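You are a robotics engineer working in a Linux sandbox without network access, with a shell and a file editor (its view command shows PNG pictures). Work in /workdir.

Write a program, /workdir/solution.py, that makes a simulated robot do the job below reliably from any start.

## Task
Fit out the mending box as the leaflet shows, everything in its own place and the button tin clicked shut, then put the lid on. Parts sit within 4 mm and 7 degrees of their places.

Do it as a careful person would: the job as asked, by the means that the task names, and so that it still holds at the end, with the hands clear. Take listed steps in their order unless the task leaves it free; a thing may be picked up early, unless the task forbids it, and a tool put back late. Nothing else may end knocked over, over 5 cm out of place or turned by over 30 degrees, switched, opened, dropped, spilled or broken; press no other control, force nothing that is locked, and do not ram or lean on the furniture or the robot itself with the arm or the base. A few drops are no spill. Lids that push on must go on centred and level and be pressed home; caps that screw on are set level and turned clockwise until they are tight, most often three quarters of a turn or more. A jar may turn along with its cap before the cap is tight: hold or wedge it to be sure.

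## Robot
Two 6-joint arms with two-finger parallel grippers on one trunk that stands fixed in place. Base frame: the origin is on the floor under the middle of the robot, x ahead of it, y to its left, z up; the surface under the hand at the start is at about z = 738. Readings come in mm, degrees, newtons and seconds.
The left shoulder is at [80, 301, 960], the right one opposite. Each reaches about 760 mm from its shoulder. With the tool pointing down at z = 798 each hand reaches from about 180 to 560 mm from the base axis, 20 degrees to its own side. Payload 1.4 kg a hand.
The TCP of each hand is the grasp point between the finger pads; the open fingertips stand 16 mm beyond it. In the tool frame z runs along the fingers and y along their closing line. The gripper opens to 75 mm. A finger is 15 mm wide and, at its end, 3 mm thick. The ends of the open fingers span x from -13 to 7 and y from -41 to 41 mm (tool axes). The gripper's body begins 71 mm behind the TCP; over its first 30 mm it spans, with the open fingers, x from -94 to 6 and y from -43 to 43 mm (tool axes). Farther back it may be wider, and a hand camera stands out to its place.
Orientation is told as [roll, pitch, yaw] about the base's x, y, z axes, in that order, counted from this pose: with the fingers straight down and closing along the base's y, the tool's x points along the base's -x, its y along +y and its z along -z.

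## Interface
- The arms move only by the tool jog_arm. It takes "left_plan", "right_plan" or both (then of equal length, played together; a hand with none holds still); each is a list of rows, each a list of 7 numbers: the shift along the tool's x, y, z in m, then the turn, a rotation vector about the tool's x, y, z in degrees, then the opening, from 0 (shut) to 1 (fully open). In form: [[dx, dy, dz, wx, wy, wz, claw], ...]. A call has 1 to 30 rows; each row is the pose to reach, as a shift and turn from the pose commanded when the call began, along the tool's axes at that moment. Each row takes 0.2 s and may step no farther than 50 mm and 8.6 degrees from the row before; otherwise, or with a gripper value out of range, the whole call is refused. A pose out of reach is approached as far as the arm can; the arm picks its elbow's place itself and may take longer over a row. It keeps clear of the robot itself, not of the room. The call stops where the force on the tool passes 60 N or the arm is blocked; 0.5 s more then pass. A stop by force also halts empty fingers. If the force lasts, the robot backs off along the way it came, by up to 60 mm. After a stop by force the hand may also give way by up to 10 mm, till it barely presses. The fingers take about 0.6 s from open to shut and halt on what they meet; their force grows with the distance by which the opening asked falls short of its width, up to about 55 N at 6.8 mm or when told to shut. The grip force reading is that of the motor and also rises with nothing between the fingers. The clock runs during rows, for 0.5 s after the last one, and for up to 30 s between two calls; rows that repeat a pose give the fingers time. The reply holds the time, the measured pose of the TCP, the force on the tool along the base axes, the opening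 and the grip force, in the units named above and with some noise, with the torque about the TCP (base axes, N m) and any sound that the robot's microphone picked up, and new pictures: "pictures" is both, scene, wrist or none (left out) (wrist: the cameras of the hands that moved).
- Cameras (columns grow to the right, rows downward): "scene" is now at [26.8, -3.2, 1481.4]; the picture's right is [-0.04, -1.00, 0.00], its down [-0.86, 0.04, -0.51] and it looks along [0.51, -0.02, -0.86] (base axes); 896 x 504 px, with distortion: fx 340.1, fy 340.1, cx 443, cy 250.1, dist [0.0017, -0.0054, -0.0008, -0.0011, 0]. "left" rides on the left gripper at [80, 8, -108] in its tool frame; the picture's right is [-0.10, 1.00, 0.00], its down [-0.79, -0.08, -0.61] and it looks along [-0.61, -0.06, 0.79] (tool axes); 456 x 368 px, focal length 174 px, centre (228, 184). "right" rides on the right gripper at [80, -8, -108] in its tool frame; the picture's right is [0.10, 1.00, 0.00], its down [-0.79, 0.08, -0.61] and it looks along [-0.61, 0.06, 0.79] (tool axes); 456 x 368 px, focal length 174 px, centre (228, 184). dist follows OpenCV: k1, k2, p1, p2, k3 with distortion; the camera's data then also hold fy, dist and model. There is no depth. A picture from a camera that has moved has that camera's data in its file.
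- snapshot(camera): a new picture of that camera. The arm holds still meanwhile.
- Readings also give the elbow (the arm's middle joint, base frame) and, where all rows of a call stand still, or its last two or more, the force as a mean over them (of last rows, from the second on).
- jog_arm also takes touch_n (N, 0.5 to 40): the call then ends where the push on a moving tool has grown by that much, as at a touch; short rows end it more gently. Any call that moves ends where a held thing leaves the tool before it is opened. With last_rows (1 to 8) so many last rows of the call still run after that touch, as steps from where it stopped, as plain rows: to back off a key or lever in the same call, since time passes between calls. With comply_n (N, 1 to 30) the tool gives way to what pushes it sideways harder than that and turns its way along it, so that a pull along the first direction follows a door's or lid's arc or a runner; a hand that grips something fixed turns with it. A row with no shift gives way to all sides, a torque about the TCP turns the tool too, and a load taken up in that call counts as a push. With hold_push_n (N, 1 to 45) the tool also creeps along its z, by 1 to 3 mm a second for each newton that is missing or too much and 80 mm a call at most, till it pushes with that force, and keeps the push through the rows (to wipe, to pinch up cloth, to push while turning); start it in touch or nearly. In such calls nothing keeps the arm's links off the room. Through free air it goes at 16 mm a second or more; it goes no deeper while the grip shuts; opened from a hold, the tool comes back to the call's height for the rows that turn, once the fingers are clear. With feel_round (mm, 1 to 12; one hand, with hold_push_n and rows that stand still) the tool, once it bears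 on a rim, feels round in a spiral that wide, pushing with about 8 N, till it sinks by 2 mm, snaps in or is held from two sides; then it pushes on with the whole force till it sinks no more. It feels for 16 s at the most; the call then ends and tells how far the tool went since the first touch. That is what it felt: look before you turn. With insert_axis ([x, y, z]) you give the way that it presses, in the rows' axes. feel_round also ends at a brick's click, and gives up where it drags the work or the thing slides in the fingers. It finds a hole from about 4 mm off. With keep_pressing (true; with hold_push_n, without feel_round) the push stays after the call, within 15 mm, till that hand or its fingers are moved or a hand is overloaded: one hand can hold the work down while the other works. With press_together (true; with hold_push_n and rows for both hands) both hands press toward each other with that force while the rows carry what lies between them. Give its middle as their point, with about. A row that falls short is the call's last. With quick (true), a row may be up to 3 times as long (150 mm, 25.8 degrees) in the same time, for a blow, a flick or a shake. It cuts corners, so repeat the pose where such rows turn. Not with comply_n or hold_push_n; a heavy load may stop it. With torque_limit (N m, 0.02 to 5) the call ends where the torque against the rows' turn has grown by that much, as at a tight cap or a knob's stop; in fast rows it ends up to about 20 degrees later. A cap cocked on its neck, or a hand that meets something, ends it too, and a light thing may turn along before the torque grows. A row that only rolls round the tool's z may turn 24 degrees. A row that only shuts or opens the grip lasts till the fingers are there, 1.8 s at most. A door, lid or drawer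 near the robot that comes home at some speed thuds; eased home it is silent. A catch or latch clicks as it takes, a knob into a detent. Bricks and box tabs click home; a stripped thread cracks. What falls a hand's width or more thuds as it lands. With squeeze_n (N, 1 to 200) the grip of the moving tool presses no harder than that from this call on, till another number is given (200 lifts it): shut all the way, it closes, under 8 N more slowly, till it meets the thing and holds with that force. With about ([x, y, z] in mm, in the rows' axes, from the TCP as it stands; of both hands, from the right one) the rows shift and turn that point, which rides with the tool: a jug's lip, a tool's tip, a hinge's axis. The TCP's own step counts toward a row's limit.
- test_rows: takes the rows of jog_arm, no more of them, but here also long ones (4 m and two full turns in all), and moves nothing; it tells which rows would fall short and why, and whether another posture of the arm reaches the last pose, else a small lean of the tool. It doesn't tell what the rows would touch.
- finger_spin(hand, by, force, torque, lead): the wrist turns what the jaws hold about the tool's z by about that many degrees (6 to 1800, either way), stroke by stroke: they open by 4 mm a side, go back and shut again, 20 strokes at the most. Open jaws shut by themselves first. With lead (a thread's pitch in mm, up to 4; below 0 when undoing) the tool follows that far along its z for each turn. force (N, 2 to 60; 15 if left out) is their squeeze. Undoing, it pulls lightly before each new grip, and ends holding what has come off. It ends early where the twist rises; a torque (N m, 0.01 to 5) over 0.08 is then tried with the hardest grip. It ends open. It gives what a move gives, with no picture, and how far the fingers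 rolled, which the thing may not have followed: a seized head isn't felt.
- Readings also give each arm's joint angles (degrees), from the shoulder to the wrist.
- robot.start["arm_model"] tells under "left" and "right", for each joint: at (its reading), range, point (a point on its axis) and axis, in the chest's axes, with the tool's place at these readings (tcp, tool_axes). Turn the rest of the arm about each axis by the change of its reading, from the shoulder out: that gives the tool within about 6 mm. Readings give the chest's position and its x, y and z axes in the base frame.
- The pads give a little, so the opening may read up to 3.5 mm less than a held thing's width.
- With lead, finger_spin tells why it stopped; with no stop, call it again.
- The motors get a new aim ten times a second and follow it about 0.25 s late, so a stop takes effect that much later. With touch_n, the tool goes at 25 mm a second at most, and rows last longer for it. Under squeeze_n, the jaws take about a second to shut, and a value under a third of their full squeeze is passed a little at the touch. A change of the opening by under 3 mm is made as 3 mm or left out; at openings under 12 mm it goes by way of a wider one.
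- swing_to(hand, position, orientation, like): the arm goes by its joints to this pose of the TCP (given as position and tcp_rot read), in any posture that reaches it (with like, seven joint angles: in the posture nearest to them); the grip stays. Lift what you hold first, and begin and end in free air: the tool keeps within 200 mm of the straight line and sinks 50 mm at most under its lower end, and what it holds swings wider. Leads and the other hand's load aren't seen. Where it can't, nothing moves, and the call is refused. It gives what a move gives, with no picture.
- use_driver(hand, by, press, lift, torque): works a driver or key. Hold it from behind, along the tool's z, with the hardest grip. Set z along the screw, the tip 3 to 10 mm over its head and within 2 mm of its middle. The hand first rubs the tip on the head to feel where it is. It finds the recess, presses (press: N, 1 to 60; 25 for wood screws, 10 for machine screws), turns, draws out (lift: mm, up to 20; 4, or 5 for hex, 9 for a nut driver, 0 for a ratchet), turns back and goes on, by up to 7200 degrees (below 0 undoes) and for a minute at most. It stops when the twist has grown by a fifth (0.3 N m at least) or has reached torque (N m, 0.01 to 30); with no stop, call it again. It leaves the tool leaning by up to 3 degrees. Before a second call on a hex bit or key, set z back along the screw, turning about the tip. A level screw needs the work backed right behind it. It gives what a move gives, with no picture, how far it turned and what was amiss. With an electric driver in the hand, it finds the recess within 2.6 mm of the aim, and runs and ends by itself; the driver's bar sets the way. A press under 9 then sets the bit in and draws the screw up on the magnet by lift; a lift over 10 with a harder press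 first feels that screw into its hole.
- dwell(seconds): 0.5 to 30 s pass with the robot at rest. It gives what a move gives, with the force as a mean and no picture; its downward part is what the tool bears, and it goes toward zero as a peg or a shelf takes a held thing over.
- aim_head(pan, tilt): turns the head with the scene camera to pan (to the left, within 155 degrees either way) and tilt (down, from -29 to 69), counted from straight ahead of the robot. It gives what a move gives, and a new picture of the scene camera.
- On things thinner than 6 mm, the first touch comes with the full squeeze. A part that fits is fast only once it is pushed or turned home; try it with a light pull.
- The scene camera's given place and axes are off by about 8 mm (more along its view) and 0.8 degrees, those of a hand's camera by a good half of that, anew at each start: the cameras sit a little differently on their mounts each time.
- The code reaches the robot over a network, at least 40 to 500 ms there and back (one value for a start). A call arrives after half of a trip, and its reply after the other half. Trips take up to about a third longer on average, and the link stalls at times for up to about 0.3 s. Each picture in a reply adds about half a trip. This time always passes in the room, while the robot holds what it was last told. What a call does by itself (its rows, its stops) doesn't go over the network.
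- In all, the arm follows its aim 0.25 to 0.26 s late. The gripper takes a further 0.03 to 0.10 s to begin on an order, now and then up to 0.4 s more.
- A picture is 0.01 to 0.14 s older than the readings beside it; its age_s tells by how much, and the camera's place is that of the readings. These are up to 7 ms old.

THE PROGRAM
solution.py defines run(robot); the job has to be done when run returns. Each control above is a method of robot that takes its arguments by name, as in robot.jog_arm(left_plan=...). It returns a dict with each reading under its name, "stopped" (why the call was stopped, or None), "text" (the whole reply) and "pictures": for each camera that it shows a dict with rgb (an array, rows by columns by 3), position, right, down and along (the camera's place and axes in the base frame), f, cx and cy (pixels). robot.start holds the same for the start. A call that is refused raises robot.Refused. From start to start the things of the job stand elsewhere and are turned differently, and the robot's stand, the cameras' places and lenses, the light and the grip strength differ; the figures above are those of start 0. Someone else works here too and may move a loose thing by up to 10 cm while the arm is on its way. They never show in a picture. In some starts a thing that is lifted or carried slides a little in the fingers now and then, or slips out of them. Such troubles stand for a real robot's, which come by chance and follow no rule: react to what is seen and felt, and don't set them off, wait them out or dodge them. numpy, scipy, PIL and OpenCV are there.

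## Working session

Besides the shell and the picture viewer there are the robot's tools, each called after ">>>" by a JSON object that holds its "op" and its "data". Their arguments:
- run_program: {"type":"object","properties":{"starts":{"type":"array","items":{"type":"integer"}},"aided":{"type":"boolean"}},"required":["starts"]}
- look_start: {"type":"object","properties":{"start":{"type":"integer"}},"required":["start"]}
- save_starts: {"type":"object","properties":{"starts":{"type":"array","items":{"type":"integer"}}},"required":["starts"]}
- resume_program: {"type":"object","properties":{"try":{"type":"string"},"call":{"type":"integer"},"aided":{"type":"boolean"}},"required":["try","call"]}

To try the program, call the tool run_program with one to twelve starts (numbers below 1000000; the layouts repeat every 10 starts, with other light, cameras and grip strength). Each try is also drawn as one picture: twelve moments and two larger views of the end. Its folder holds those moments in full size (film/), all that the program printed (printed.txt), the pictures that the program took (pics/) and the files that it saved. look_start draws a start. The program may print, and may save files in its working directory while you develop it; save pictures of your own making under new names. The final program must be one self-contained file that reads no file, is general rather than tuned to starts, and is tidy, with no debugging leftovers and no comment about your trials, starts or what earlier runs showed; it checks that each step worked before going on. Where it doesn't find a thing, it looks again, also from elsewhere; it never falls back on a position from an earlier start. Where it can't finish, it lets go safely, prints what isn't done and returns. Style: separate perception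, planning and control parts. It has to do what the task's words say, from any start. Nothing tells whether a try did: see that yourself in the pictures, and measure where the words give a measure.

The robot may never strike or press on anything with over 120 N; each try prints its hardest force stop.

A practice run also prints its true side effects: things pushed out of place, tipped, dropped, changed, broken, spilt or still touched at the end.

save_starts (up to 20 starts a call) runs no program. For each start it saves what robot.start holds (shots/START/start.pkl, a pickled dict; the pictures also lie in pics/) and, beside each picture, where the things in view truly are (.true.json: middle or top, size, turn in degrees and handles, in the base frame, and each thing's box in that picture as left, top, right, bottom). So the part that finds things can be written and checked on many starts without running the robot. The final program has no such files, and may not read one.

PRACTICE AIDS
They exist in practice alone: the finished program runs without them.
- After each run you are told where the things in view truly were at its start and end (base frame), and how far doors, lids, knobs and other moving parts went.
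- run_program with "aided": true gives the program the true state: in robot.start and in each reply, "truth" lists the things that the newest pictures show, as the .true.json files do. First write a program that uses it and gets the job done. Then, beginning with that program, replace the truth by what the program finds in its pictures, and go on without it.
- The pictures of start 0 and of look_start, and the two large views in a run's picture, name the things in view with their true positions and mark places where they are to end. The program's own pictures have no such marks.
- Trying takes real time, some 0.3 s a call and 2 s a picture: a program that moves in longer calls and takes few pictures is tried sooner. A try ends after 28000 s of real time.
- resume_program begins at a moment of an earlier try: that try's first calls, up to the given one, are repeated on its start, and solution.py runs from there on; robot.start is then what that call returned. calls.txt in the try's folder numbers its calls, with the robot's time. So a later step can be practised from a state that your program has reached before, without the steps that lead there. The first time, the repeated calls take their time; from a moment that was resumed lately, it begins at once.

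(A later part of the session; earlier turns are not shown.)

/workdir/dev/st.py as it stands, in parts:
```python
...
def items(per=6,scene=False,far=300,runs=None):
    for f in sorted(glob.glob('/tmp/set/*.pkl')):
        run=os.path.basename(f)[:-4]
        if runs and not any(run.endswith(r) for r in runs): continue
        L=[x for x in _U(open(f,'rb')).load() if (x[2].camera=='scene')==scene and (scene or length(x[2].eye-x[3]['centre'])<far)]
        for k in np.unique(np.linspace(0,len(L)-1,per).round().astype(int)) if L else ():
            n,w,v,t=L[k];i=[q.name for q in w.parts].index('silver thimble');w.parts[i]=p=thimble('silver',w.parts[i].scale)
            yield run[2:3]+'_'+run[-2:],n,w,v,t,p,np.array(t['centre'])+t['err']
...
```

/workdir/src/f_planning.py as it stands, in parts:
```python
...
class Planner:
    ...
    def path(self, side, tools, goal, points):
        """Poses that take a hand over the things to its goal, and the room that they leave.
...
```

>>> {"op": "run_program", "data": {"starts": [70,71,72,73,74,75,76,77,78,79], "aided": false}}

```text
start 70: the program ran to its end; ended at 2303 s after 1036 calls; force stops 0; side effects: none; picture: runs/054_start70/film.png
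truly, at the start (base frame, mm): mending box middle [511.0, 52.0, 765.0], turned -90.0 degrees; long divider middle [469.0, -212.0, 764.0], turned -4.0 degrees; short divider middle [430.0, -156.0, 764.0], turned -4.0 degrees; short divider middle [514.0, -189.0, 764.0], turned -4.0 degrees; mending box lid middle [461.0, -322.0, 775.0], turned -4.0 degrees; white thread reel middle [448.0, 273.0, 768.0], turned -132.0 degrees; yellow thread reel middle [410.0, 277.0, 768.0], turned 175.0 degrees; red thread reel middle [572.0, 525.0, 762.0], turned -126.0 degrees; green thread reel middle [527.0, 378.0, 768.0], turned -91.0 degrees; blue thread reel middle [608.0, 298.0, 768.0], turned -126.0 degrees; black thread reel middle [734.0, 431.0, 762.0], turned 2.0 degrees; gold thimble middle [357.0, 293.0, 752.0], turned -110.0 degrees; silver thimble middle [390.0, 566.0, 746.0], turned 17.0 degrees; green needle case middle [475.0, 317.0, 751.0], turned -8.0 degrees; purple needle case middle [426.0, 510.0, 751.0], turned -153.0 degrees; pin cushion middle [527.0, 442.0, 769.0], turned -91.0 degrees
truly, at the end (base frame, mm): mending box middle [517.0, 51.0, 765.0], turned -90.0 degrees; long divider middle [536.0, 51.0, 767.0], turned 90.0 degrees; short divider middle [517.0, 93.0, 767.0], turned 0.0 degrees; short divider middle [517.0, 8.0, 767.0], turned 0.0 degrees; mending box lid middle [517.0, 51.0, 813.0], turned 90.0 degrees; white thread reel middle [568.0, 157.0, 772.0], turned 91.0 degrees; yellow thread reel middle [568.0, 117.0, 772.0], turned 122.0 degrees; red thread reel middle [568.0, 71.0, 772.0], turned 78.0 degrees; green thread reel middle [568.0, 31.0, 772.0], turned -92.0 degrees; blue thread reel middle [568.0, -16.0, 772.0], turned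 98.0 degrees; black thread reel middle [568.0, -56.0, 772.0], turned -66.0 degrees; gold thimble middle [515.0, 155.0, 786.0], turned -18.0 degrees; silver thimble middle [514.0, 117.0, 786.0], turned -13.0 degrees; green needle case middle [514.0, 70.0, 777.0], turned -101.0 degrees; purple needle case middle [513.0, 32.0, 777.0], turned 18.0 degrees; pin cushion middle [468.0, 137.0, 773.0], turned 167.0 degrees

start 71: the program ran to its end; ended at 2030 s after 1083 calls; force stops 0; side effects: none; picture: runs/054_start71/film.png
truly, at the start (base frame, mm): mending box middle [530.0, 41.0, 764.0], turned -98.0 degrees; long divider middle [496.0, -216.0, 761.0], turned -7.0 degrees; short divider middle [459.0, -159.0, 761.0], turned -7.0 degrees; short divider middle [541.0, -195.0, 761.0], turned -7.0 degrees; mending box lid middle [483.0, -317.0, 773.0], turned -7.0 degrees; white thread reel middle [586.0, 244.0, 767.0], turned -43.0 degrees; yellow thread reel middle [511.0, 259.0, 767.0], turned -13.0 degrees; red thread reel middle [652.0, 427.0, 767.0], turned -59.0 degrees; green thread reel middle [569.0, 389.0, 767.0], turned -97.0 degrees; blue thread reel middle [628.0, 247.0, 767.0], turned -97.0 degrees; black thread reel middle [807.0, 378.0, 761.0], turned 119.0 degrees; gold thimble middle [372.0, 260.0, 752.0], turned -169.0 degrees; silver thimble middle [450.0, 438.0, 749.0], turned -140.0 degrees; green needle case middle [508.0, 320.0, 772.0], turned -81.0 degrees; purple needle case middle [501.0, 464.0, 772.0], turned -97.0 degrees; pin cushion middle [577.0, 455.0, 768.0], turned -97.0 degrees
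truly, at the end (base frame, mm): mending box middle [533.0, 40.0, 764.0], turned -98.0 degrees; long divider middle [552.0, 37.0, 766.0], turned 82.0 degrees; short divider middle [540.0, 84.0, 766.0], turned -8.0 degrees; short divider middle [526.0, -5.0, 766.0], turned -8.0 degrees; mending box lid middle [533.0, 40.0, 813.0], turned 82.0 degrees; white thread reel middle [601.0, 141.0, 771.0], turned -38.0 degrees; yellow thread reel middle [595.0, 100.0, 771.0], turned -111.0 degrees; red thread reel middle [588.0, 52.0, 771.0], turned -75.0 degrees; green thread reel middle [581.0, 11.0, 771.0], turned -143.0 degrees; blue thread reel middle [575.0, -37.0, 771.0], turned -165.0 degrees; black thread reel middle [569.0, -78.0, 771.0], turned 122.0 degrees; gold thimble middle [546.0, 149.0, 785.0], turned 161.0 degrees; silver thimble middle [540.0, 110.0, 785.0], turned -114.0 degrees; green needle case middle [533.0, 59.0, 776.0], turned -112.0 degrees; purple needle case middle [527.0, 21.0, 776.0], turned -106.0 degrees; pin cushion middle [495.0, 137.0, 772.0], turned -142.0 degrees

start 72: the program ran to its end; ended at 1733 s after 941 calls; force stops 0; side effects: none; picture: runs/054_start72/film.png
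truly, at the start (base frame, mm): mending box middle [531.0, 27.0, 767.0], turned -94.0 degrees; long divider middle [498.0, -239.0, 765.0], turned 0.0 degrees; short divider middle [449.0, -188.0, 765.0], turned 0.0 degrees; short divider middle [546.0, -213.0, 765.0], turned 0.0 degrees; mending box lid middle [498.0, -347.0, 776.0], turned 0.0 degrees; white thread reel middle [590.0, 312.0, 758.0], turned -168.0 degrees; yellow thread reel middle [389.0, 242.0, 770.0], turned -129.0 degrees; red thread reel middle [764.0, 350.0, 764.0], turned -32.0 degrees; green thread reel middle [541.0, 368.0, 770.0], turned -14.0 degrees; blue thread reel middle [682.0, -19.0, 764.0], turned -172.0 degrees; black thread reel middle [735.0, 399.0, 764.0], turned 99.0 degrees; gold thimble middle [354.0, 281.0, 748.0], turned 78.0 degrees; silver thimble middle [403.0, 385.0, 753.0], turned -47.0 degrees; green needle case middle [585.0, 363.0, 775.0], turned -43.0 degrees; purple needle case middle [485.0, 436.0, 775.0], turned -91.0 degrees; pin cushion middle [555.0, 434.0, 771.0], turned -91.0 degrees
truly, at the end (base frame, mm): mending box middle [533.0, 27.0, 767.0], turned -95.0 degrees; long divider middle [552.0, 25.0, 769.0], turned 85.0 degrees; short divider middle [537.0, 68.0, 769.0], turned -5.0 degrees; short divider middle [530.0, -15.0, 769.0], turned -5.0 degrees; mending box lid middle [534.0, 27.0, 813.0], turned 85.0 degrees; white thread reel middle [591.0, 126.0, 773.0], turned 40.0 degrees; yellow thread reel middle [588.0, 86.0, 773.0], turned 129.0 degrees; red thread reel middle [584.0, 42.0, 773.0], turned -97.0 degrees; green thread reel middle [580.0, 3.0, 773.0], turned -86.0 degrees; blue thread reel middle [577.0, -41.0, 773.0], turned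 -148.0 degrees; black thread reel middle [574.0, -81.0, 773.0], turned 65.0 degrees; gold thimble middle [539.0, 129.0, 786.0], turned -7.0 degrees; silver thimble middle [536.0, 91.0, 786.0], turned 135.0 degrees; green needle case middle [532.0, 45.0, 778.0], turned -49.0 degrees; purple needle case middle [529.0, 8.0, 778.0], turned -110.0 degrees; pin cushion middle [492.0, 113.0, 774.0], turned -156.0 degrees

start 73: the program ran to its end; ended at 1700 s after 890 calls; force stops 0; side effects: none; picture: runs/054_start73/film.png
truly, at the start (base frame, mm): mending box middle [407.0, 14.0, 772.0], turned -109.0 degrees; long divider middle [347.0, -236.0, 770.0], turned -16.0 degrees; short divider middle [319.0, -171.0, 770.0], turned -16.0 degrees; short divider middle [398.0, -222.0, 770.0], turned -16.0 degrees; mending box lid middle [315.0, -347.0, 781.0], turned -16.0 degrees; white thread reel middle [489.0, 215.0, 775.0], turned -105.0 degrees; yellow thread reel middle [439.0, 221.0, 775.0], turned -150.0 degrees; red thread reel middle [688.0, 293.0, 769.0], turned 36.0 degrees; green thread reel middle [524.0, 346.0, 775.0], turned -105.0 degrees; blue thread reel middle [591.0, 238.0, 775.0], turned 166.0 degrees; black thread reel middle [788.0, 337.0, 769.0], turned 4.0 degrees; gold thimble middle [383.0, 237.0, 758.0], turned 165.0 degrees; silver thimble middle [428.0, 469.0, 760.0], turned 7.0 degrees; green needle case middle [427.0, 325.0, 781.0], turned 15.0 degrees; purple needle case middle [490.0, 456.0, 781.0], turned -76.0 degrees; pin cushion middle [541.0, 411.0, 776.0], turned -105.0 degrees
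truly, at the end (base frame, mm): mending box middle [408.0, 14.0, 772.0], turned -109.0 degrees; long divider middle [426.0, 8.0, 774.0], turned 71.0 degrees; short divider middle [423.0, 57.0, 774.0], turned -19.0 degrees; short divider middle [392.0, -29.0, 774.0], turned -19.0 degrees; mending box lid middle [408.0, 14.0, 822.0], turned 71.0 degrees; white thread reel middle [496.0, 102.0, 779.0], turned -147.0 degrees; yellow thread reel middle [481.0, 62.0, 779.0], turned -71.0 degrees; red thread reel middle [465.0, 17.0, 779.0], turned -51.0 degrees; green thread reel middle [451.0, -24.0, 779.0], turned -131.0 degrees; blue thread reel middle [435.0, -70.0, 779.0], turned 78.0 degrees; black thread reel middle [421.0, -110.0, 779.0], turned 23.0 degrees; gold thimble middle [442.0, 120.0, 794.0], turned 86.0 degrees; silver thimble middle [428.0, 82.0, 794.0], turned -43.0 degrees; green needle case middle [411.0, 34.0, 785.0], turned 101.0 degrees; purple needle case middle [398.0, -4.0, 785.0], turned -110.0 degrees; pin cushion middle [389.0, 117.0, 781.0], turned -176.0 degrees

start 74: the program ran to its end; ended at 1827 s after 865 calls; force stops 0; side effects: none; picture: runs/054_start74/film.png
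truly, at the start (base frame, mm): mending box middle [389.0, 184.0, 779.0], turned -80.0 degrees; long divider middle [406.0, -73.0, 776.0], turned 11.0 degrees; short divider middle [348.0, -22.0, 776.0], turned 13.0 degrees; short divider middle [419.0, -39.0, 776.0], turned 11.0 degrees; mending box lid middle [425.0, -197.0, 795.0], turned 11.0 degrees; white thread reel middle [364.0, 389.0, 782.0], turned -80.0 degrees; yellow thread reel middle [254.0, 384.0, 782.0], turned 66.0 degrees; red thread reel middle [387.0, 684.0, 776.0], turned 64.0 degrees; green thread reel middle [339.0, 527.0, 782.0], turned -80.0 degrees; blue thread reel middle [500.0, 467.0, 776.0], turned -9.0 degrees; black thread reel middle [485.0, 691.0, 776.0], turned 16.0 degrees; gold thimble middle [187.0, 344.0, 764.0], turned -77.0 degrees; silver thimble middle [150.0, 527.0, 767.0], turned 135.0 degrees; green needle case middle [278.0, 466.0, 788.0], turned -125.0 degrees; purple needle case middle [248.0, 582.0, 788.0], turned -80.0 degrees; pin cushion middle [326.0, 596.0, 783.0], turned -80.0 degrees
truly, at the end (base frame, mm): mending box middle [390.0, 185.0, 779.0], turned -80.0 degrees; long divider middle [411.0, 189.0, 781.0], turned -80.0 degrees; short divider middle [383.0, 231.0, 781.0], turned 10.0 degrees; short divider middle [399.0, 139.0, 781.0], turned 10.0 degrees; mending box lid middle [391.0, 186.0, 831.0], turned 100.0 degrees; white thread reel middle [425.0, 309.0, 786.0], turned -126.0 degrees; yellow thread reel middle [432.0, 266.0, 786.0], turned 174.0 degrees; red thread reel middle [441.0, 217.0, 786.0], turned 54.0 degrees; green thread reel middle [448.0, 173.0, 786.0], turned -62.0 degrees; blue thread reel middle [457.0, 123.0, 786.0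], turned -176.0 degrees; black thread reel middle [465.0, 80.0, 786.0], turned -160.0 degrees; gold thimble middle [368.0, 298.0, 801.0], turned -166.0 degrees; silver thimble middle [374.0, 257.0, 801.0], turned 83.0 degrees; green needle case middle [384.0, 206.0, 792.0], turned -47.0 degrees; purple needle case middle [391.0, 164.0, 792.0], turned -122.0 degrees; pin cushion middle [321.0, 269.0, 788.0], turned -84.0 degrees

start 75: the program ran to its end; ended at 2795 s after 1075 calls; force stops 0; side effects: none; picture: runs/054_start75/film.png
truly, at the start (base frame, mm): mending box middle [478.0, -118.0, 773.0], turned -102.0 degrees; long divider middle [380.0, -354.0, 771.0], turned -14.0 degrees; short divider middle [351.0, -292.0, 771.0], turned -14.0 degrees; short divider middle [427.0, -338.0, 771.0], turned -14.0 degrees; mending box lid middle [355.0, -458.0, 783.0], turned -14.0 degrees; white thread reel middle [532.0, 83.0, 776.0], turned -102.0 degrees; yellow thread reel middle [456.0, 127.0, 776.0], turned 60.0 degrees; red thread reel middle [604.0, 205.0, 776.0], turned 143.0 degrees; green thread reel middle [560.0, 218.0, 776.0], turned -102.0 degrees; blue thread reel middle [632.0, 49.0, 776.0], turned 6.0 degrees; black thread reel middle [801.0, 194.0, 770.0], turned 161.0 degrees; gold thimble middle [386.0, 264.0, 758.0], turned 94.0 degrees; silver thimble middle [392.0, 90.0, 761.0], turned -119.0 degrees; green needle case middle [469.0, 167.0, 782.0], turned -102.0 degrees; purple needle case middle [494.0, 333.0, 782.0], turned -163.0 degrees; pin cushion middle [574.0, 286.0, 777.0], turned -102.0 degrees
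truly, at the end (base frame, mm): mending box middle [478.0, -118.0, 773.0], turned -102.0 degrees; long divider middle [498.0, -122.0, 775.0], turned 78.0 degrees; short divider middle [488.0, -73.0, 775.0], turned -12.0 degrees; short divider middle [469.0, -163.0, 775.0], turned -12.0 degrees; mending box lid middle [479.0, -119.0, 824.0], turned 78.0 degrees; white thread reel middle [555.0, -17.0, 780.0], turned -68.0 degrees; yellow thread reel middle [547.0, -60.0, 780.0], turned 64.0 degrees; red thread reel middle [536.0, -108.0, 780.0], turned -146.0 degrees; green thread reel middle [528.0, -150.0, 780.0], turned -136.0 degrees; blue thread reel middle [517.0, -199.0, 780.0], turned 110.0 degrees; black thread reel middle [509.0, -241.0, 780.0], turned 150.0 degrees; gold thimble middle [499.0, -6.0, 795.0], turned -120.0 degrees; silver thimble middle [491.0, -47.0, 795.0], turned -86.0 degrees; green needle case middle [480.0, -97.0, 786.0], turned 179.0 degrees; purple needle case middle [472.0, -138.0, 786.0], turned -152.0 degrees; pin cushion middle [444.0, -17.0, 781.0], turned -143.0 degrees

start 76: the program ran to its end; ended at 1662 s after 840 calls; force stops 0; side effects: none; picture: runs/054_start76/film.png
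truly, at the start (base frame, mm): mending box middle [448.0, 4.0, 775.0], turned 172.0 degrees; long divider middle [404.0, -254.0, 774.0], turned -12.0 degrees; short divider middle [369.0, -188.0, 774.0], turned -12.0 degrees; short divider middle [457.0, -237.0, 774.0], turned -12.0 degrees; mending box lid middle [379.0, -371.0, 785.0], turned -12.0 degrees; white thread reel middle [500.0, 180.0, 778.0], turned -102.0 degrees; yellow thread reel middle [455.0, 207.0, 778.0], turned 4.0 degrees; red thread reel middle [797.0, 226.0, 772.0], turned 163.0 degrees; green thread reel middle [527.0, 305.0, 778.0], turned -102.0 degrees; blue thread reel middle [578.0, 211.0, 778.0], turned -136.0 degrees; black thread reel middle [726.0, 417.0, 772.0], turned -145.0 degrees; gold thimble middle [403.0, 361.0, 764.0], turned 176.0 degrees; silver thimble middle [395.0, 414.0, 776.0], turned -65.0 degrees; green needle case middle [443.0, 257.0, 783.0], turned -102.0 degrees; purple needle case middle [469.0, 382.0, 783.0], turned -102.0 degrees; pin cushion middle [540.0, 367.0, 779.0], turned -102.0 degrees
truly, at the end (base frame, mm): mending box middle [449.0, 4.0, 775.0], turned 172.0 degrees; long divider middle [446.0, -15.0, 777.0], turned -8.0 degrees; short divider middle [406.0, 10.0, 777.0], turned -98.0 degrees; short divider middle [491.0, -2.0, 777.0], turned -98.0 degrees; mending box lid middle [449.0, 3.0, 822.0], turned -8.0 degrees; white thread reel middle [547.0, -61.0, 782.0], turned -162.0 degrees; yellow thread reel middle [507.0, -55.0, 782.0], turned 48.0 degrees; red thread reel middle [462.0, -49.0, 782.0], turned -168.0 degrees; green thread reel middle [422.0, -43.0, 782.0], turned -165.0 degrees; blue thread reel middle [377.0, -36.0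, 782.0], turned -129.0 degrees; black thread reel middle [337.0, -32.0, 782.0], turned 155.0 degrees; gold thimble middle [553.0, -8.0, 795.0], turned 79.0 degrees; silver thimble middle [516.0, -2.0, 795.0], turned -161.0 degrees; green needle case middle [468.0, 4.0, 787.0], turned 175.0 degrees; purple needle case middle [430.0, 10.0, 787.0], turned 161.0 degrees; pin cushion middle [540.0, 42.0, 783.0], turned 160.0 degrees

start 77: the program ran to its end; ended at 1819 s after 906 calls; force stops 0; side effects: none; picture: runs/054_start77/film.png
truly, at the start (base frame, mm): mending box middle [518.0, 61.0, 772.0], turned -104.0 degrees; long divider middle [405.0, -203.0, 770.0], turned -14.0 degrees; short divider middle [372.0, -136.0, 770.0], turned -14.0 degrees; short divider middle [459.0, -187.0, 770.0], turned -14.0 degrees; mending box lid middle [376.0, -320.0, 781.0], turned -14.0 degrees; white thread reel middle [550.0, 248.0, 775.0], turned -103.0 degrees; yellow thread reel middle [419.0, 261.0, 775.0], turned -87.0 degrees; red thread reel middle [799.0, 323.0, 769.0], turned -134.0 degrees; green thread reel middle [576.0, 370.0, 775.0], turned -102.0 degrees; blue thread reel middle [692.0, 248.0, 769.0], turned 177.0 degrees; black thread reel middle [617.0, 391.0, 762.0], turned -109.0 degrees; gold thimble middle [354.0, 174.0, 753.0], turned 171.0 degrees; silver thimble middle [484.0, 448.0, 758.0], turned -113.0 degrees; green needle case middle [461.0, 324.0, 780.0], turned 27.0 degrees; purple needle case middle [534.0, 330.0, 780.0], turned 1.0 degrees; pin cushion middle [592.0, 433.0, 776.0], turned -103.0 degrees
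truly, at the end (base frame, mm): mending box middle [524.0, 61.0, 772.0], turned -105.0 degrees; long divider middle [542.0, 56.0, 774.0], turned 75.0 degrees; short divider middle [513.0, 20.0, 774.0], turned -15.0 degrees; short divider middle [535.0, 102.0, 774.0], turned -15.0 degrees; mending box lid middle [524.0, 61.0, 819.0], turned 75.0 degrees; white thread reel middle [599.0, 150.0, 778.0], turned -166.0 degrees; yellow thread reel middle [589.0, 112.0, 778.0], turned -102.0 degrees; red thread reel middle [578.0, 67.0, 778.0], turned 137.0 degrees; green thread reel middle [567.0, 29.0, 778.0], turned -138.0 degrees; blue thread reel middle [556.0, -15.0, 778.0], turned 110.0 degrees; black thread reel middle [546.0, -53.0, 778.0], turned -180.0 degrees; gold thimble middle [548.0, 162.0, 792.0], turned 172.0 degrees; silver thimble middle [537.0, 126.0, 792.0], turned -119.0 degrees; green needle case middle [526.0, 80.0, 784.0], turned 27.0 degrees; purple needle case middle [517.0, 43.0, 784.0], turned -43.0 degrees; pin cushion middle [498.0, 156.0, 780.0], turned -155.0 degrees

start 78: the program ran to its end; ended at 1956 s after 917 calls; force stops 0; side effects: none; picture: runs/054_start78/film.png
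truly, at the start (base frame, mm): mending box middle [425.0, 60.0, 774.0], turned -100.0 degrees; long divider middle [354.0, -180.0, 772.0], turned -14.0 degrees; short divider middle [325.0, -114.0, 772.0], turned -14.0 degrees; short divider middle [403.0, -163.0, 772.0], turned -14.0 degrees; mending box lid middle [324.0, -295.0, 783.0], turned -14.0 degrees; white thread reel middle [490.0, 243.0, 776.0], turned -102.0 degrees; yellow thread reel middle [377.0, 264.0, 776.0], turned 78.0 degrees; red thread reel middle [776.0, 454.0, 771.0], turned -166.0 degrees; green thread reel middle [517.0, 368.0, 776.0], turned -102.0 degrees; blue thread reel middle [652.0, 258.0, 771.0], turned 54.0 degrees; black thread reel middle [721.0, 349.0, 771.0], turned 147.0 degrees; gold thimble middle [435.0, 273.0, 762.0], turned -115.0 degrees; silver thimble middle [430.0, 551.0, 754.0], turned 162.0 degrees; green needle case middle [406.0, 321.0, 782.0], turned -176.0 degrees; purple needle case middle [459.0, 445.0, 782.0], turned -102.0 degrees; pin cushion middle [530.0, 430.0, 778.0], turned -102.0 degrees
truly, at the end (base frame, mm): mending box middle [425.0, 60.0, 774.0], turned -100.0 degrees; long divider middle [444.0, 57.0, 775.0], turned 80.0 degrees; short divider middle [418.0, 18.0, 775.0], turned -10.0 degrees; short divider middle [433.0, 102.0, 775.0], turned -10.0 degrees; mending box lid middle [426.0, 60.0, 821.0], turned 80.0 degrees; white thread reel middle [493.0, 155.0, 780.0], turned 98.0 degrees; yellow thread reel middle [486.0, 115.0, 780.0], turned 165.0 degrees; red thread reel middle [479.0, 71.0, 780.0], turned 72.0 degrees; green thread reel middle [472.0, 31.0, 780.0], turned 57.0 degrees; blue thread reel middle [463.0, -13.0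, 780.0], turned -39.0 degrees; black thread reel middle [458.0, -53.0, 780.0], turned 84.0 degrees; gold thimble middle [441.0, 163.0, 794.0], turned -47.0 degrees; silver thimble middle [433.0, 126.0, 794.0], turned -114.0 degrees; green needle case middle [426.0, 80.0, 785.0], turned 167.0 degrees; purple needle case middle [420.0, 42.0, 785.0], turned -141.0 degrees; pin cushion middle [391.0, 152.0, 781.0], turned -149.0 degrees

start 79: the program ran to its end; ended at 1832 s after 972 calls; force stops 0; side effects: none; picture: runs/054_start79/film.png
truly, at the start (base frame, mm): mending box middle [539.0, 122.0, 770.0], turned 11.0 degrees; long divider middle [570.0, -145.0, 768.0], turned 11.0 degrees; short divider middle [512.0, -100.0, 768.0], turned 11.0 degrees; short divider middle [612.0, -109.0, 768.0], turned 11.0 degrees; mending box lid middle [591.0, -252.0, 780.0], turned 11.0 degrees; white thread reel middle [452.0, 326.0, 773.0], turned -157.0 degrees; yellow thread reel middle [372.0, 382.0, 773.0], turned -37.0 degrees; red thread reel middle [720.0, 567.0, 767.0], turned 147.0 degrees; green thread reel middle [530.0, 451.0, 773.0], turned -93.0 degrees; blue thread reel middle [577.0, 318.0, 773.0], turned -59.0 degrees; black thread reel middle [538.0, 590.0, 767.0], turned 102.0 degrees; gold thimble middle [338.0, 304.0, 755.0], turned 95.0 degrees; silver thimble middle [399.0, 561.0, 757.0], turned 113.0 degrees; green needle case middle [429.0, 370.0, 779.0], turned 169.0 degrees; purple needle case middle [475.0, 522.0, 779.0], turned 121.0 degrees; pin cushion middle [534.0, 522.0, 775.0], turned -93.0 degrees
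truly, at the end (base frame, mm): mending box middle [539.0, 122.0, 770.0], turned 11.0 degrees; long divider middle [535.0, 142.0, 772.0], turned 11.0 degrees; short divider middle [586.0, 131.0, 772.0], turned 101.0 degrees; short divider middle [492.0, 113.0, 772.0], turned 101.0 degrees; mending box lid middle [540.0, 122.0, 823.0], turned 11.0 degrees; white thread reel middle [413.0, 155.0, 777.0], turned -101.0 degrees; yellow thread reel middle [457.0, 163.0, 777.0], turned -11.0 degrees; red thread reel middle [507.0, 172.0, 777.0], turned 15.0 degrees; green thread reel middle [551.0, 181.0, 777.0], turned -135.0 degrees; blue thread reel middle [600.0, 191.0, 777.0], turned -55.0 degrees; black thread reel middle [644.0, 199.0, 777.0], turned 14.0 degrees; silver thimble middle [466.0, 105.0, 792.0], turned -30.0 degrees; green needle case middle [520.0, 114.0, 783.0], turned 75.0 degrees; purple needle case middle [561.0, 123.0, 783.0], turned 12.0 degrees; pin cushion middle [456.0, 49.0, 779.0], turned 158.0 degrees; button tin middle [550.0, 67.0, 774.0], turned -173.0 degrees
```

```bash
cd /workdir; for d in runs/054_*; do echo "$d: $(cat $d/printed.txt | head -5)"; done; ls runs/054_start79 runs/054_start79/film; ls runs/054_start79/pics | tail -12; head -5 runs/054_start79/calls.txt
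```

```text
runs/054_start70: 
runs/054_start71: 
runs/054_start72: 
runs/054_start73: 
runs/054_start74: 
runs/054_start75: 
runs/054_start76: 
runs/054_start77: 
runs/054_start78: 
runs/054_start79: 
runs/054_start79:
calls.txt
film
film.png
pics
printed.txt
solution.py

runs/054_start79/film:
00_0s.png
01_61s.png
02_102s.png
03_217s.png
04_310s.png
05_438s.png
06_622s.png
07_853s.png
08_1105s.png
09_1360s.png
10_1588s.png
11_1832s.png
975_right.json
975_right.png
983_right.json
983_right.png
992_left.json
992_left.png
992_right.json
992_right.png
995_left.json
995_left.png
995_right.json
995_right.png
1 1.4 s jog_arm
2 5.8 s jog_arm
3 8.4 s jog_arm
4 13.9 s jog_arm
5 16.9 s jog_arm
```

View /workdir/runs/054_start79/film.png

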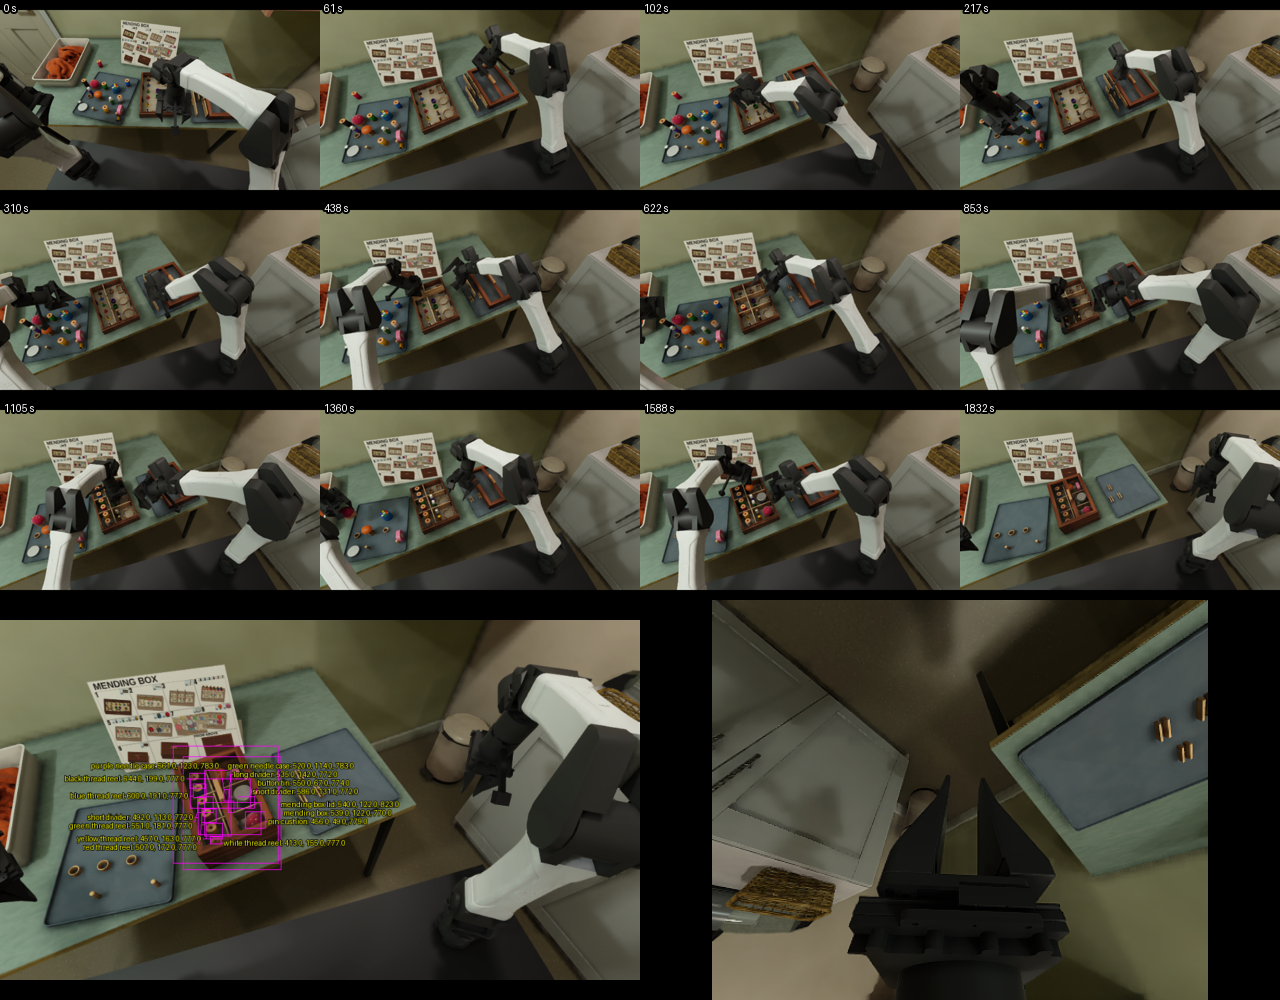

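```bash
cd /workdir && cat runs/054_start79/pics/995_left.json; cat > dev/endpics.py <<'E'
"endpics.py RUN: best late wrist view of the box of each try, before the lid"
import sys,glob,json,os,cv2,numpy as np
B={0:(511,52),1:(530,41),2:(531,27),3:(407,14),4:(389,184),5:(478,-118),6:(448,4),7:(518,61),8:(425,60),9:(539,122)}
for d in sorted(glob.glob(f'/workdir/runs/{sys.argv[1]}_*')):
    b=np.array([*B[int(d[-1])],770.]);L=[]
    for f in glob.glob(d+'/pics/*.json'):
        if 'scene' in f: continue
        j=json.load(open(f));v=b-j['position'];c=v@j['along']/np.linalg.norm(v)
        L.append((int(os.path.basename(f).split('_')[0]),os.path.basename(f)[:-5],round(c,2),int(np.linalg.norm(v))))
    L.sort();print(d[-7:],[(n,c,r) for _,n,c,r in L[-30:] if c>.85])
E
python dev/endpics.py 054
```

```text
{"position": [375.0, 342.0, 1006.2], "right": [-0.331, 0.6099, -0.7201], "down": [0.6508, 0.7001, 0.2938], "along": [0.6833, -0.3714, -0.6287], "f": 174.2, "cx": 228.0, "cy": 184.0, "age_s": 0.021}start70 [('958_left', np.float64(0.88), 467), ('979_right', np.float64(0.94), 447), ('981_right', np.float64(0.94), 447), ('990_right', np.float64(0.94), 447), ('997_right', np.float64(0.9), 273), ('1007_right', np.float64(0.88), 250), ('1016_left', np.float64(0.93), 309), ('1016_right', np.float64(0.87), 243), ('1018_left', np.float64(0.93), 309), ('1018_right', np.float64(0.9), 206), ('1028_left', np.float64(0.93), 309), ('1028_right', np.float64(0.88), 224), ('1032_left', np.float64(0.98), 212), ('1091_right', np.float64(0.88), 569)]
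start71 [('1075_right', np.float64(0.91), 236), ('1077_right', np.float64(0.93), 290), ('1104_left', np.float64(0.87), 376), ('1107_left', np.float64(0.87), 376), ('1107_right', np.float64(0.86), 183), ('1136_left', np.float64(0.86), 233), ('1136_right', np.float64(0.9), 561)]
start72 [('873_right', np.float64(0.91), 416), ('875_right', np.float64(0.91), 416), ('885_right', np.float64(0.91), 416), ('887_left', np.float64(0.95), 426), ('909_right', np.float64(0.9), 434), ('911_right', np.float64(0.9), 434), ('920_right', np.float64(0.9), 434), ('922_right', np.float64(0.9), 434), ('930_right', np.float64(0.9), 434), ('939_right', np.float64(0.93), 480), ('962_right', np.float64(0.88), 167), ('991_right', np.float64(0.9), 559)]
start73 [('816_left', np.float64(0.87), 211), ('826_left', np.float64(0.86), 227), ('831_left', np.float64(0.99), 459), ('834_left', np.float64(0.9), 456), ('843_left', np.float64(0.86), 440), ('870_left', np.float64(0.88), 263), ('900_left', np.float64(0.89), 404), ('900_right', np.float64(0.89), 270), ('905_right', np.float64(0.92), 280), ('908_right', np.float64(0.94), 218), ('939_left', np.float64(0.9), 256)]
start74 [('820_left', np.float64(0.87), 488), ('842_right', np.float64(0.87), 472), ('844_right', np.float64(0.87), 472), ('854_right', np.float64(0.87), 472), ('856_left', np.float64(0.93), 220), ('884_left', np.float64(0.91), 354), ('887_left', np.float64(0.91), 354), ('915_left', np.float64(0.9), 271)]
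start75 [('1105_right', np.float64(0.91), 270), ('1108_right', np.float64(0.95), 215), ('1134_right', np.float64(0.89), 253)]
start76 [('780_left', np.float64(0.87), 248), ('780_right', np.float64(0.96), 416), ('782_left', np.float64(0.88), 204), ('782_right', np.float64(0.96), 416), ('792_left', np.float64(0.87), 228), ('792_right', np.float64(0.96), 416), ('794_left', np.float64(0.97), 390), ('796_left', np.float64(0.89), 334), ('817_left', np.float64(0.98), 275), ('817_right', np.float64(0.99), 383), ('819_left', np.float64(0.98), 235), ('819_right', np.float64(0.99), 383), ('827_left', np.float64(0.98), 256), ('827_right', np.float64(0.99), 383), ('831_left', np.float64(0.86), 232), ('835_right', np.float64(0.91), 204), ('837_right', np.float64(0.98), 271), ('859_right', np.float64(0.88), 267), ('862_right', np.float64(0.93), 208), ('888_left', np.float64(0.87), 248)]
start77 [('844_left', np.float64(0.86), 236), ('846_left', np.float64(0.89), 197), ('856_left', np.float64(0.88), 214), ('858_left', np.float64(0.86), 385), ('882_right', np.float64(0.89), 430), ('884_right', np.float64(0.89), 430), ('893_right', np.float64(0.89), 430), ('897_right', np.float64(0.95), 233), ('926_left', np.float64(0.94), 362), ('929_left', np.float64(0.94), 362), ('956_left', np.float64(0.88), 244), ('956_right', np.float64(0.87), 573)]
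start78 [('837_left', np.float64(0.92), 257), ('840_right', np.float64(0.9), 440), ('842_left', np.float64(0.88), 219), ('842_right', np.float64(0.9), 440), ('851_left', np.float64(0.86), 229), ('851_right', np.float64(0.9), 440), ('854_left', np.float64(0.94), 223), ('858_right', np.float64(0.95), 481), ('883_right', np.float64(0.87), 264), ('902_left', np.float64(0.89), 230), ('908_right', np.float64(0.91), 269), ('938_left', np.float64(0.92), 392), ('938_right', np.float64(0.88), 267), ('942_left', np.float64(0.92), 392), ('942_right', np.float64(0.91), 208), ('970_left', np.float64(0.9), 253)]
start79 [('896_left', np.float64(0.87), 360), ('905_left', np.float64(0.88), 353), ('947_right', np.float64(0.91), 356), ('949_right', np.float64(0.91), 356), ('960_left', np.float64(0.9), 180), ('964_left', np.float64(0.94), 292), ('966_left', np.float64(0.93), 227), ('970_right', np.float64(0.92), 285), ('992_left', np.float64(0.95), 362), ('995_left', np.float64(0.95), 362), ('1022_left', np.float64(0.87), 250)]
```

```bash
cd /workdir && python - <<'E'
import cv2,numpy as np,json
B={0:(511,52),1:(530,41),2:(531,27),3:(407,14),4:(389,184),5:(478,-118),6:(448,4),7:(518,61),8:(425,60),9:(539,122)}
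P={70:'1032_left',71:'1075_right',72:'962_right',73:'939_left',74:'856_left',75:'1134_right',76:'837_right',77:'897_right',78:'902_left',79:'966_left'}
ims=[]
for s,n in P.items():
    f=f'runs/054_start{s}/pics/{n}';im=cv2.imread(f+'.png');j=json.load(open(f+'.json'))
    v=np.array([*B[s%10],775.])-j['position'];z=v@j['along'];c=np.array([v@j['right'],v@j['down']])/z*j['f']+(228,184);r=175*174/z;k=200/r
    o=cv2.warpAffine(im,np.array([[k,0,200-c[0]*k],[0,k,190-c[1]*k]]),(400,380),flags=cv2.INTER_CUBIC);o=np.clip(o*1.2,0,255).astype(np.uint8)
    cv2.putText(o,f'{s} {n}',(3,14),0,.5,(0,255,255),1);ims.append(o)
ims+=[ims[0]*0]*2
cv2.imwrite('v/end054.png',np.vstack([np.hstack(ims[i:i+4]) for i in (0,4,8)]))
E
```

```text
(no output)
```

View /workdir/v/end054.png

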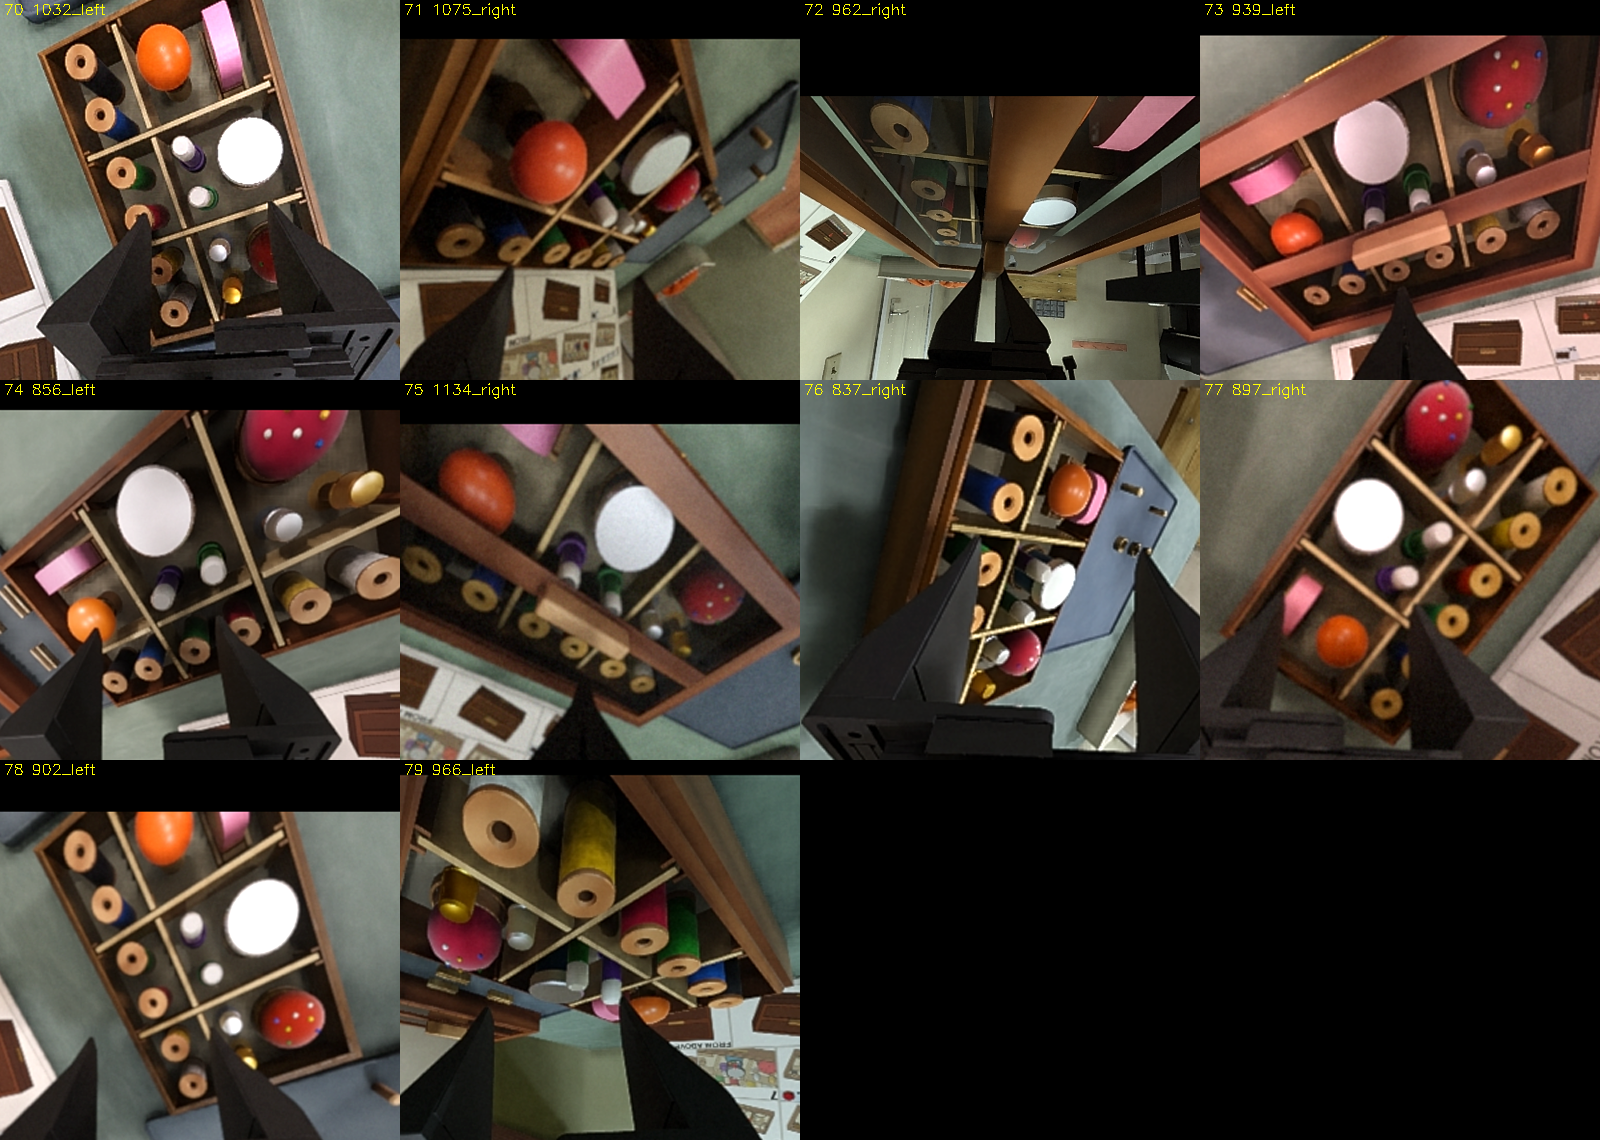

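```bash
cd /workdir && tail -qn1 runs/054_start7*/calls.txt && cat > /tmp/measure.py <<'E'
import json
def run(robot):
    seen={}
    def note(o):
        for t in o.get('truth') or []:
            seen[t['name']+(str(round(t['centre'][0]/20))+str(round(t['centre'][1]/20)) if t['name']=='short divider' else '')]=t
    note(robot.start)
    for c in ('left','right'): note(robot.snapshot(camera=c))
    for tilt,pans in ((56,(0,)),(14,(0,)),(17,(0,)),(20,(0,)),(23,(0,)),(26,(0,)),(30,range(-90,101,10)),(38,range(-120,131,10))):
        for pan in pans:
            if tilt>=30 and abs(pan-5)<35: continue
            o=robot.aim_head(pan=pan,tilt=tilt);note(o)
            open('n.txt','a').write(f"{tilt} {pan} {[t['name'] for t in o.get('truth') or []]}\n")
    json.dump(seen,open('seen.json','w'));print(len(seen))
E
cp /tmp/measure.py solution.py
```

```text
1036 2302.5 s jog_arm
1083 2030.1 s jog_arm
941 1732.6 s jog_arm
890 1699.9 s jog_arm
865 1826.4 s jog_arm
1075 2794.6 s jog_arm
840 1662.3 s jog_arm
906 1819.3 s jog_arm
917 1955.7 s jog_arm
972 1831.7 s jog_arm
```

>>> {"op": "resume_program", "data": {"try": "054_start79", "call": 972, "aided": true}}

```text
start 79: the program ran to its end; ended at 1886 s after 41 calls; force stops 0; side effects: none; picture: runs/055_start79/film.png
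truly, at the start (base frame, mm): mending box middle [539.0, 122.0, 770.0], turned 11.0 degrees; long divider middle [570.0, -145.0, 768.0], turned 11.0 degrees; short divider middle [512.0, -100.0, 768.0], turned 11.0 degrees; short divider middle [612.0, -109.0, 768.0], turned 11.0 degrees; mending box lid middle [591.0, -252.0, 780.0], turned 11.0 degrees; white thread reel middle [452.0, 326.0, 773.0], turned -157.0 degrees; yellow thread reel middle [372.0, 382.0, 773.0], turned -37.0 degrees; red thread reel middle [720.0, 567.0, 767.0], turned 147.0 degrees; green thread reel middle [530.0, 451.0, 773.0], turned -93.0 degrees; blue thread reel middle [577.0, 318.0, 773.0], turned -59.0 degrees; black thread reel middle [538.0, 590.0, 767.0], turned 102.0 degrees; gold thimble middle [338.0, 304.0, 755.0], turned 95.0 degrees; silver thimble middle [399.0, 561.0, 757.0], turned 113.0 degrees; green needle case middle [429.0, 370.0, 779.0], turned 169.0 degrees; purple needle case middle [475.0, 522.0, 779.0], turned 121.0 degrees; pin cushion middle [534.0, 522.0, 775.0], turned -93.0 degrees
truly, at the end (base frame, mm): mending box middle [539.0, 122.0, 770.0], turned 11.0 degrees; long divider middle [535.0, 142.0, 772.0], turned 11.0 degrees; short divider middle [586.0, 131.0, 772.0], turned 101.0 degrees; short divider middle [492.0, 113.0, 772.0], turned 101.0 degrees; mending box lid middle [540.0, 122.0, 823.0], turned 11.0 degrees; white thread reel middle [413.0, 155.0, 777.0], turned -101.0 degrees; yellow thread reel middle [457.0, 163.0, 777.0], turned -11.0 degrees; red thread reel middle [507.0, 172.0, 777.0], turned 15.0 degrees; green thread reel middle [551.0, 181.0, 777.0], turned -135.0 degrees; blue thread reel middle [600.0, 191.0,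 777.0], turned -55.0 degrees; green needle case middle [520.0, 114.0, 783.0], turned 75.0 degrees; purple needle case middle [561.0, 123.0, 783.0], turned 12.0 degrees; button tin middle [550.0, 67.0, 774.0], turned -173.0 degrees; tape measure middle [645.0, 79.0, 776.0], turned 11.0 degrees; darning mushroom middle [636.0, 129.0, 784.0], turned -120.0 degrees; notions tray middle [486.0, 422.0, 758.0], turned -93.0 degrees
21
```

```bash
cd /workdir && cp /tmp/final_v1.py solution.py && ls runs | tail -4 && python - <<'E'
import json
S=json.load(open('/workdir/runs/055_start79/seen.json'))
for k,t in S.items(): print({a:b for a,b in t.items() if a not in('box','boxes','handles')})
E
cut -c1-60 runs/055_start79/n.txt | head -3; awk '{print $1,$2,gsub(/,/,",")+1, /tin/?"tin":"", /tape/?"tape":"", /mushroom/?"mush":""}' runs/055_start79/n.txt | tr '\n' ';'
```

```text
054_start77
054_start78
054_start79
055_start79
{'name': 'mending box', 'centre': [539.0, 122.0, 770.0], 'size': [308.0, 202.0, 62.0], 'yaw': 11.0, 'tilt': 0, 'foot_top_z': [739.0, 801.0]}
{'name': 'long divider', 'centre': [535.0, 142.0, 772.0], 'size': [286.0, 4.0, 45.0], 'yaw': 11.0, 'tilt': 0, 'foot_top_z': [750.0, 794.0]}
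{'name': 'short divider', 'centre': [586.0, 131.0, 772.0], 'size': [180.0, 4.0, 45.0], 'yaw': 101.0, 'tilt': 0, 'foot_top_z': [750.0, 794.0]}
{'name': 'short divider', 'centre': [492.0, 113.0, 772.0], 'size': [180.0, 4.0, 45.0], 'yaw': 101.0, 'tilt': 0, 'foot_top_z': [750.0, 794.0]}
{'name': 'mending box lid', 'centre': [540.0, 122.0, 823.0], 'size': [308.0, 202.0, 69.0], 'yaw': 11.0, 'tilt': 0, 'foot_top_z': [788.0, 857.0]}
{'name': 'white thread reel', 'centre': [413.0, 155.0, 777.0], 'size': [28.0, 28.0, 55.0], 'yaw': -101.0, 'tilt': 0, 'foot_top_z': [750.0, 805.0]}
{'name': 'yellow thread reel', 'centre': [457.0, 163.0, 777.0], 'size': [28.0, 28.0, 55.0], 'yaw': -11.0, 'tilt': 0, 'foot_top_z': [750.0, 805.0]}
{'name': 'red thread reel', 'centre': [507.0, 172.0, 777.0], 'size': [28.0, 28.0, 55.0], 'yaw': 15.0, 'tilt': 0, 'foot_top_z': [750.0, 805.0]}
{'name': 'green thread reel', 'centre': [551.0, 181.0, 777.0], 'size': [28.0, 28.0, 55.0], 'yaw': -135.0, 'tilt': 0, 'foot_top_z': [750.0, 805.0]}
{'name': 'blue thread reel', 'centre': [600.0, 191.0, 777.0], 'size': [28.0, 28.0, 55.0], 'yaw': -55.0, 'tilt': 0, 'foot_top_z': [750.0, 805.0]}
{'name': 'black thread reel', 'centre': [644.0, 199.0, 777.0], 'size': [28.0, 28.0, 55.0], 'yaw': 14.0, 'tilt': 0, 'foot_top_z': [750.0, 805.0]}
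{'name': 'gold thimble', 'centre': [426.0, 96.0, 792.0], 'size': [21.0, 20.0, 24.0], 'yaw': -145.0, 'tilt': 0, 'foot_top_z': [781.0, 804.0]}
{'name': 'silver thimble', 'centre': [466.0, 105.0, 792.0], 'size': [21.0, 20.0, 24.0], 'yaw': -30.0, 'tilt': 0, 'foot_top_z': [781.0, 804.0]}
{'name': 'green needle case', 'centre': [520.0, 114.0, 783.0], 'size': [17.0, 17.0, 67.0], 'yaw': 75.0, 'tilt': 0, 'foot_top_z': [750.0, 817.0]}
{'name': 'purple needle case', 'centre': [561.0, 123.0, 783.0], 'size': [17.0, 17.0, 67.0], 'yaw': 12.0, 'tilt': 0, 'foot_top_z': [750.0, 817.0]}
{'name': 'pin cushion', 'centre': [456.0, 49.0, 779.0], 'size': [56.0, 56.0, 58.0], 'yaw': 158.0, 'tilt': 0, 'foot_top_z': [750.0, 808.0]}
{'name': 'button tin', 'centre': [550.0, 67.0, 774.0], 'size': [48.0, 48.0, 49.0], 'yaw': -173.0, 'tilt': 0, 'foot_top_z': [750.0, 799.0]}
{'name': 'tape measure', 'centre': [645.0, 79.0, 776.0], 'size': [53.0, 19.0, 53.0], 'yaw': 11.0, 'tilt': 0, 'foot_top_z': [750.0, 803.0]}
{'name': 'darning mushroom', 'centre': [636.0, 129.0, 784.0], 'size': [45.0, 45.0, 67.0], 'yaw': -120.0, 'tilt': 0, 'foot_top_z': [750.0, 817.0]}
{'name': 'notions tray', 'centre': [486.0, 422.0, 758.0], 'size': [297.0, 340.0, 38.0], 'yaw': -93.0, 'tilt': 0, 'foot_top_z': [739.0, 777.0]}
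{'name': 'button tin lid', 'centre': [550.0, 67.0, 796.0], 'size': [55.0, 55.0, 13.0], 'yaw': 119.0, 'tilt': 0, 'foot_top_z': [789.0, 803.0]}
14 0 ['mending box', 'long divider', 'short divider', 'short
17 0 ['mending box', 'long divider', 'short divider', 'short
20 0 ['mending box', 'long divider', 'short divider', 'short
14 0 16 tin tape mush;17 0 16 tin tape mush;20 0 16 tin tape mush;23 0 16 tin tape mush;26 0 16 tin tape mush;30 -90 16 tin tape mush;30 -80 16 tin tape mush;30 -70 16 tin tape mush;30 -60 16 tin tape mush;30 -50 16 tin tape mush;30 -40 16 tin tape mush;30 -30 16 tin tape mush;30 40 16 tin tape mush;30 50 16 tin tape mush;30 60 16 tin tape mush;30 70 16 tin tape mush;30 80 16 tin tape mush;30 90 16 tin tape mush;30 100 16 tin tape mush;38 -120 16 tin tape mush;38 -110 16 tin tape mush;38 -100 16 tin tape mush;38 -90 16 tin tape mush;38 -80 16 tin tape mush;38 -70 16 tin tape mush;38 -60 16 tin tape mush;38 -50 16 tin tape mush;38 -40 16 tin tape ;38 -30 16 tin  ;38 40 16 tin tape ;38 50 16 tin tape ;38 60 16 tin tape mush;38 70 16 tin tape mush;38 80 16 tin tape mush;38 90 16 tin tape mush;38 100 16 tin tape mush;38 110 16 tin tape mush;38 120 16 tin tape mush;38 130 16 tin tape mush;
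```

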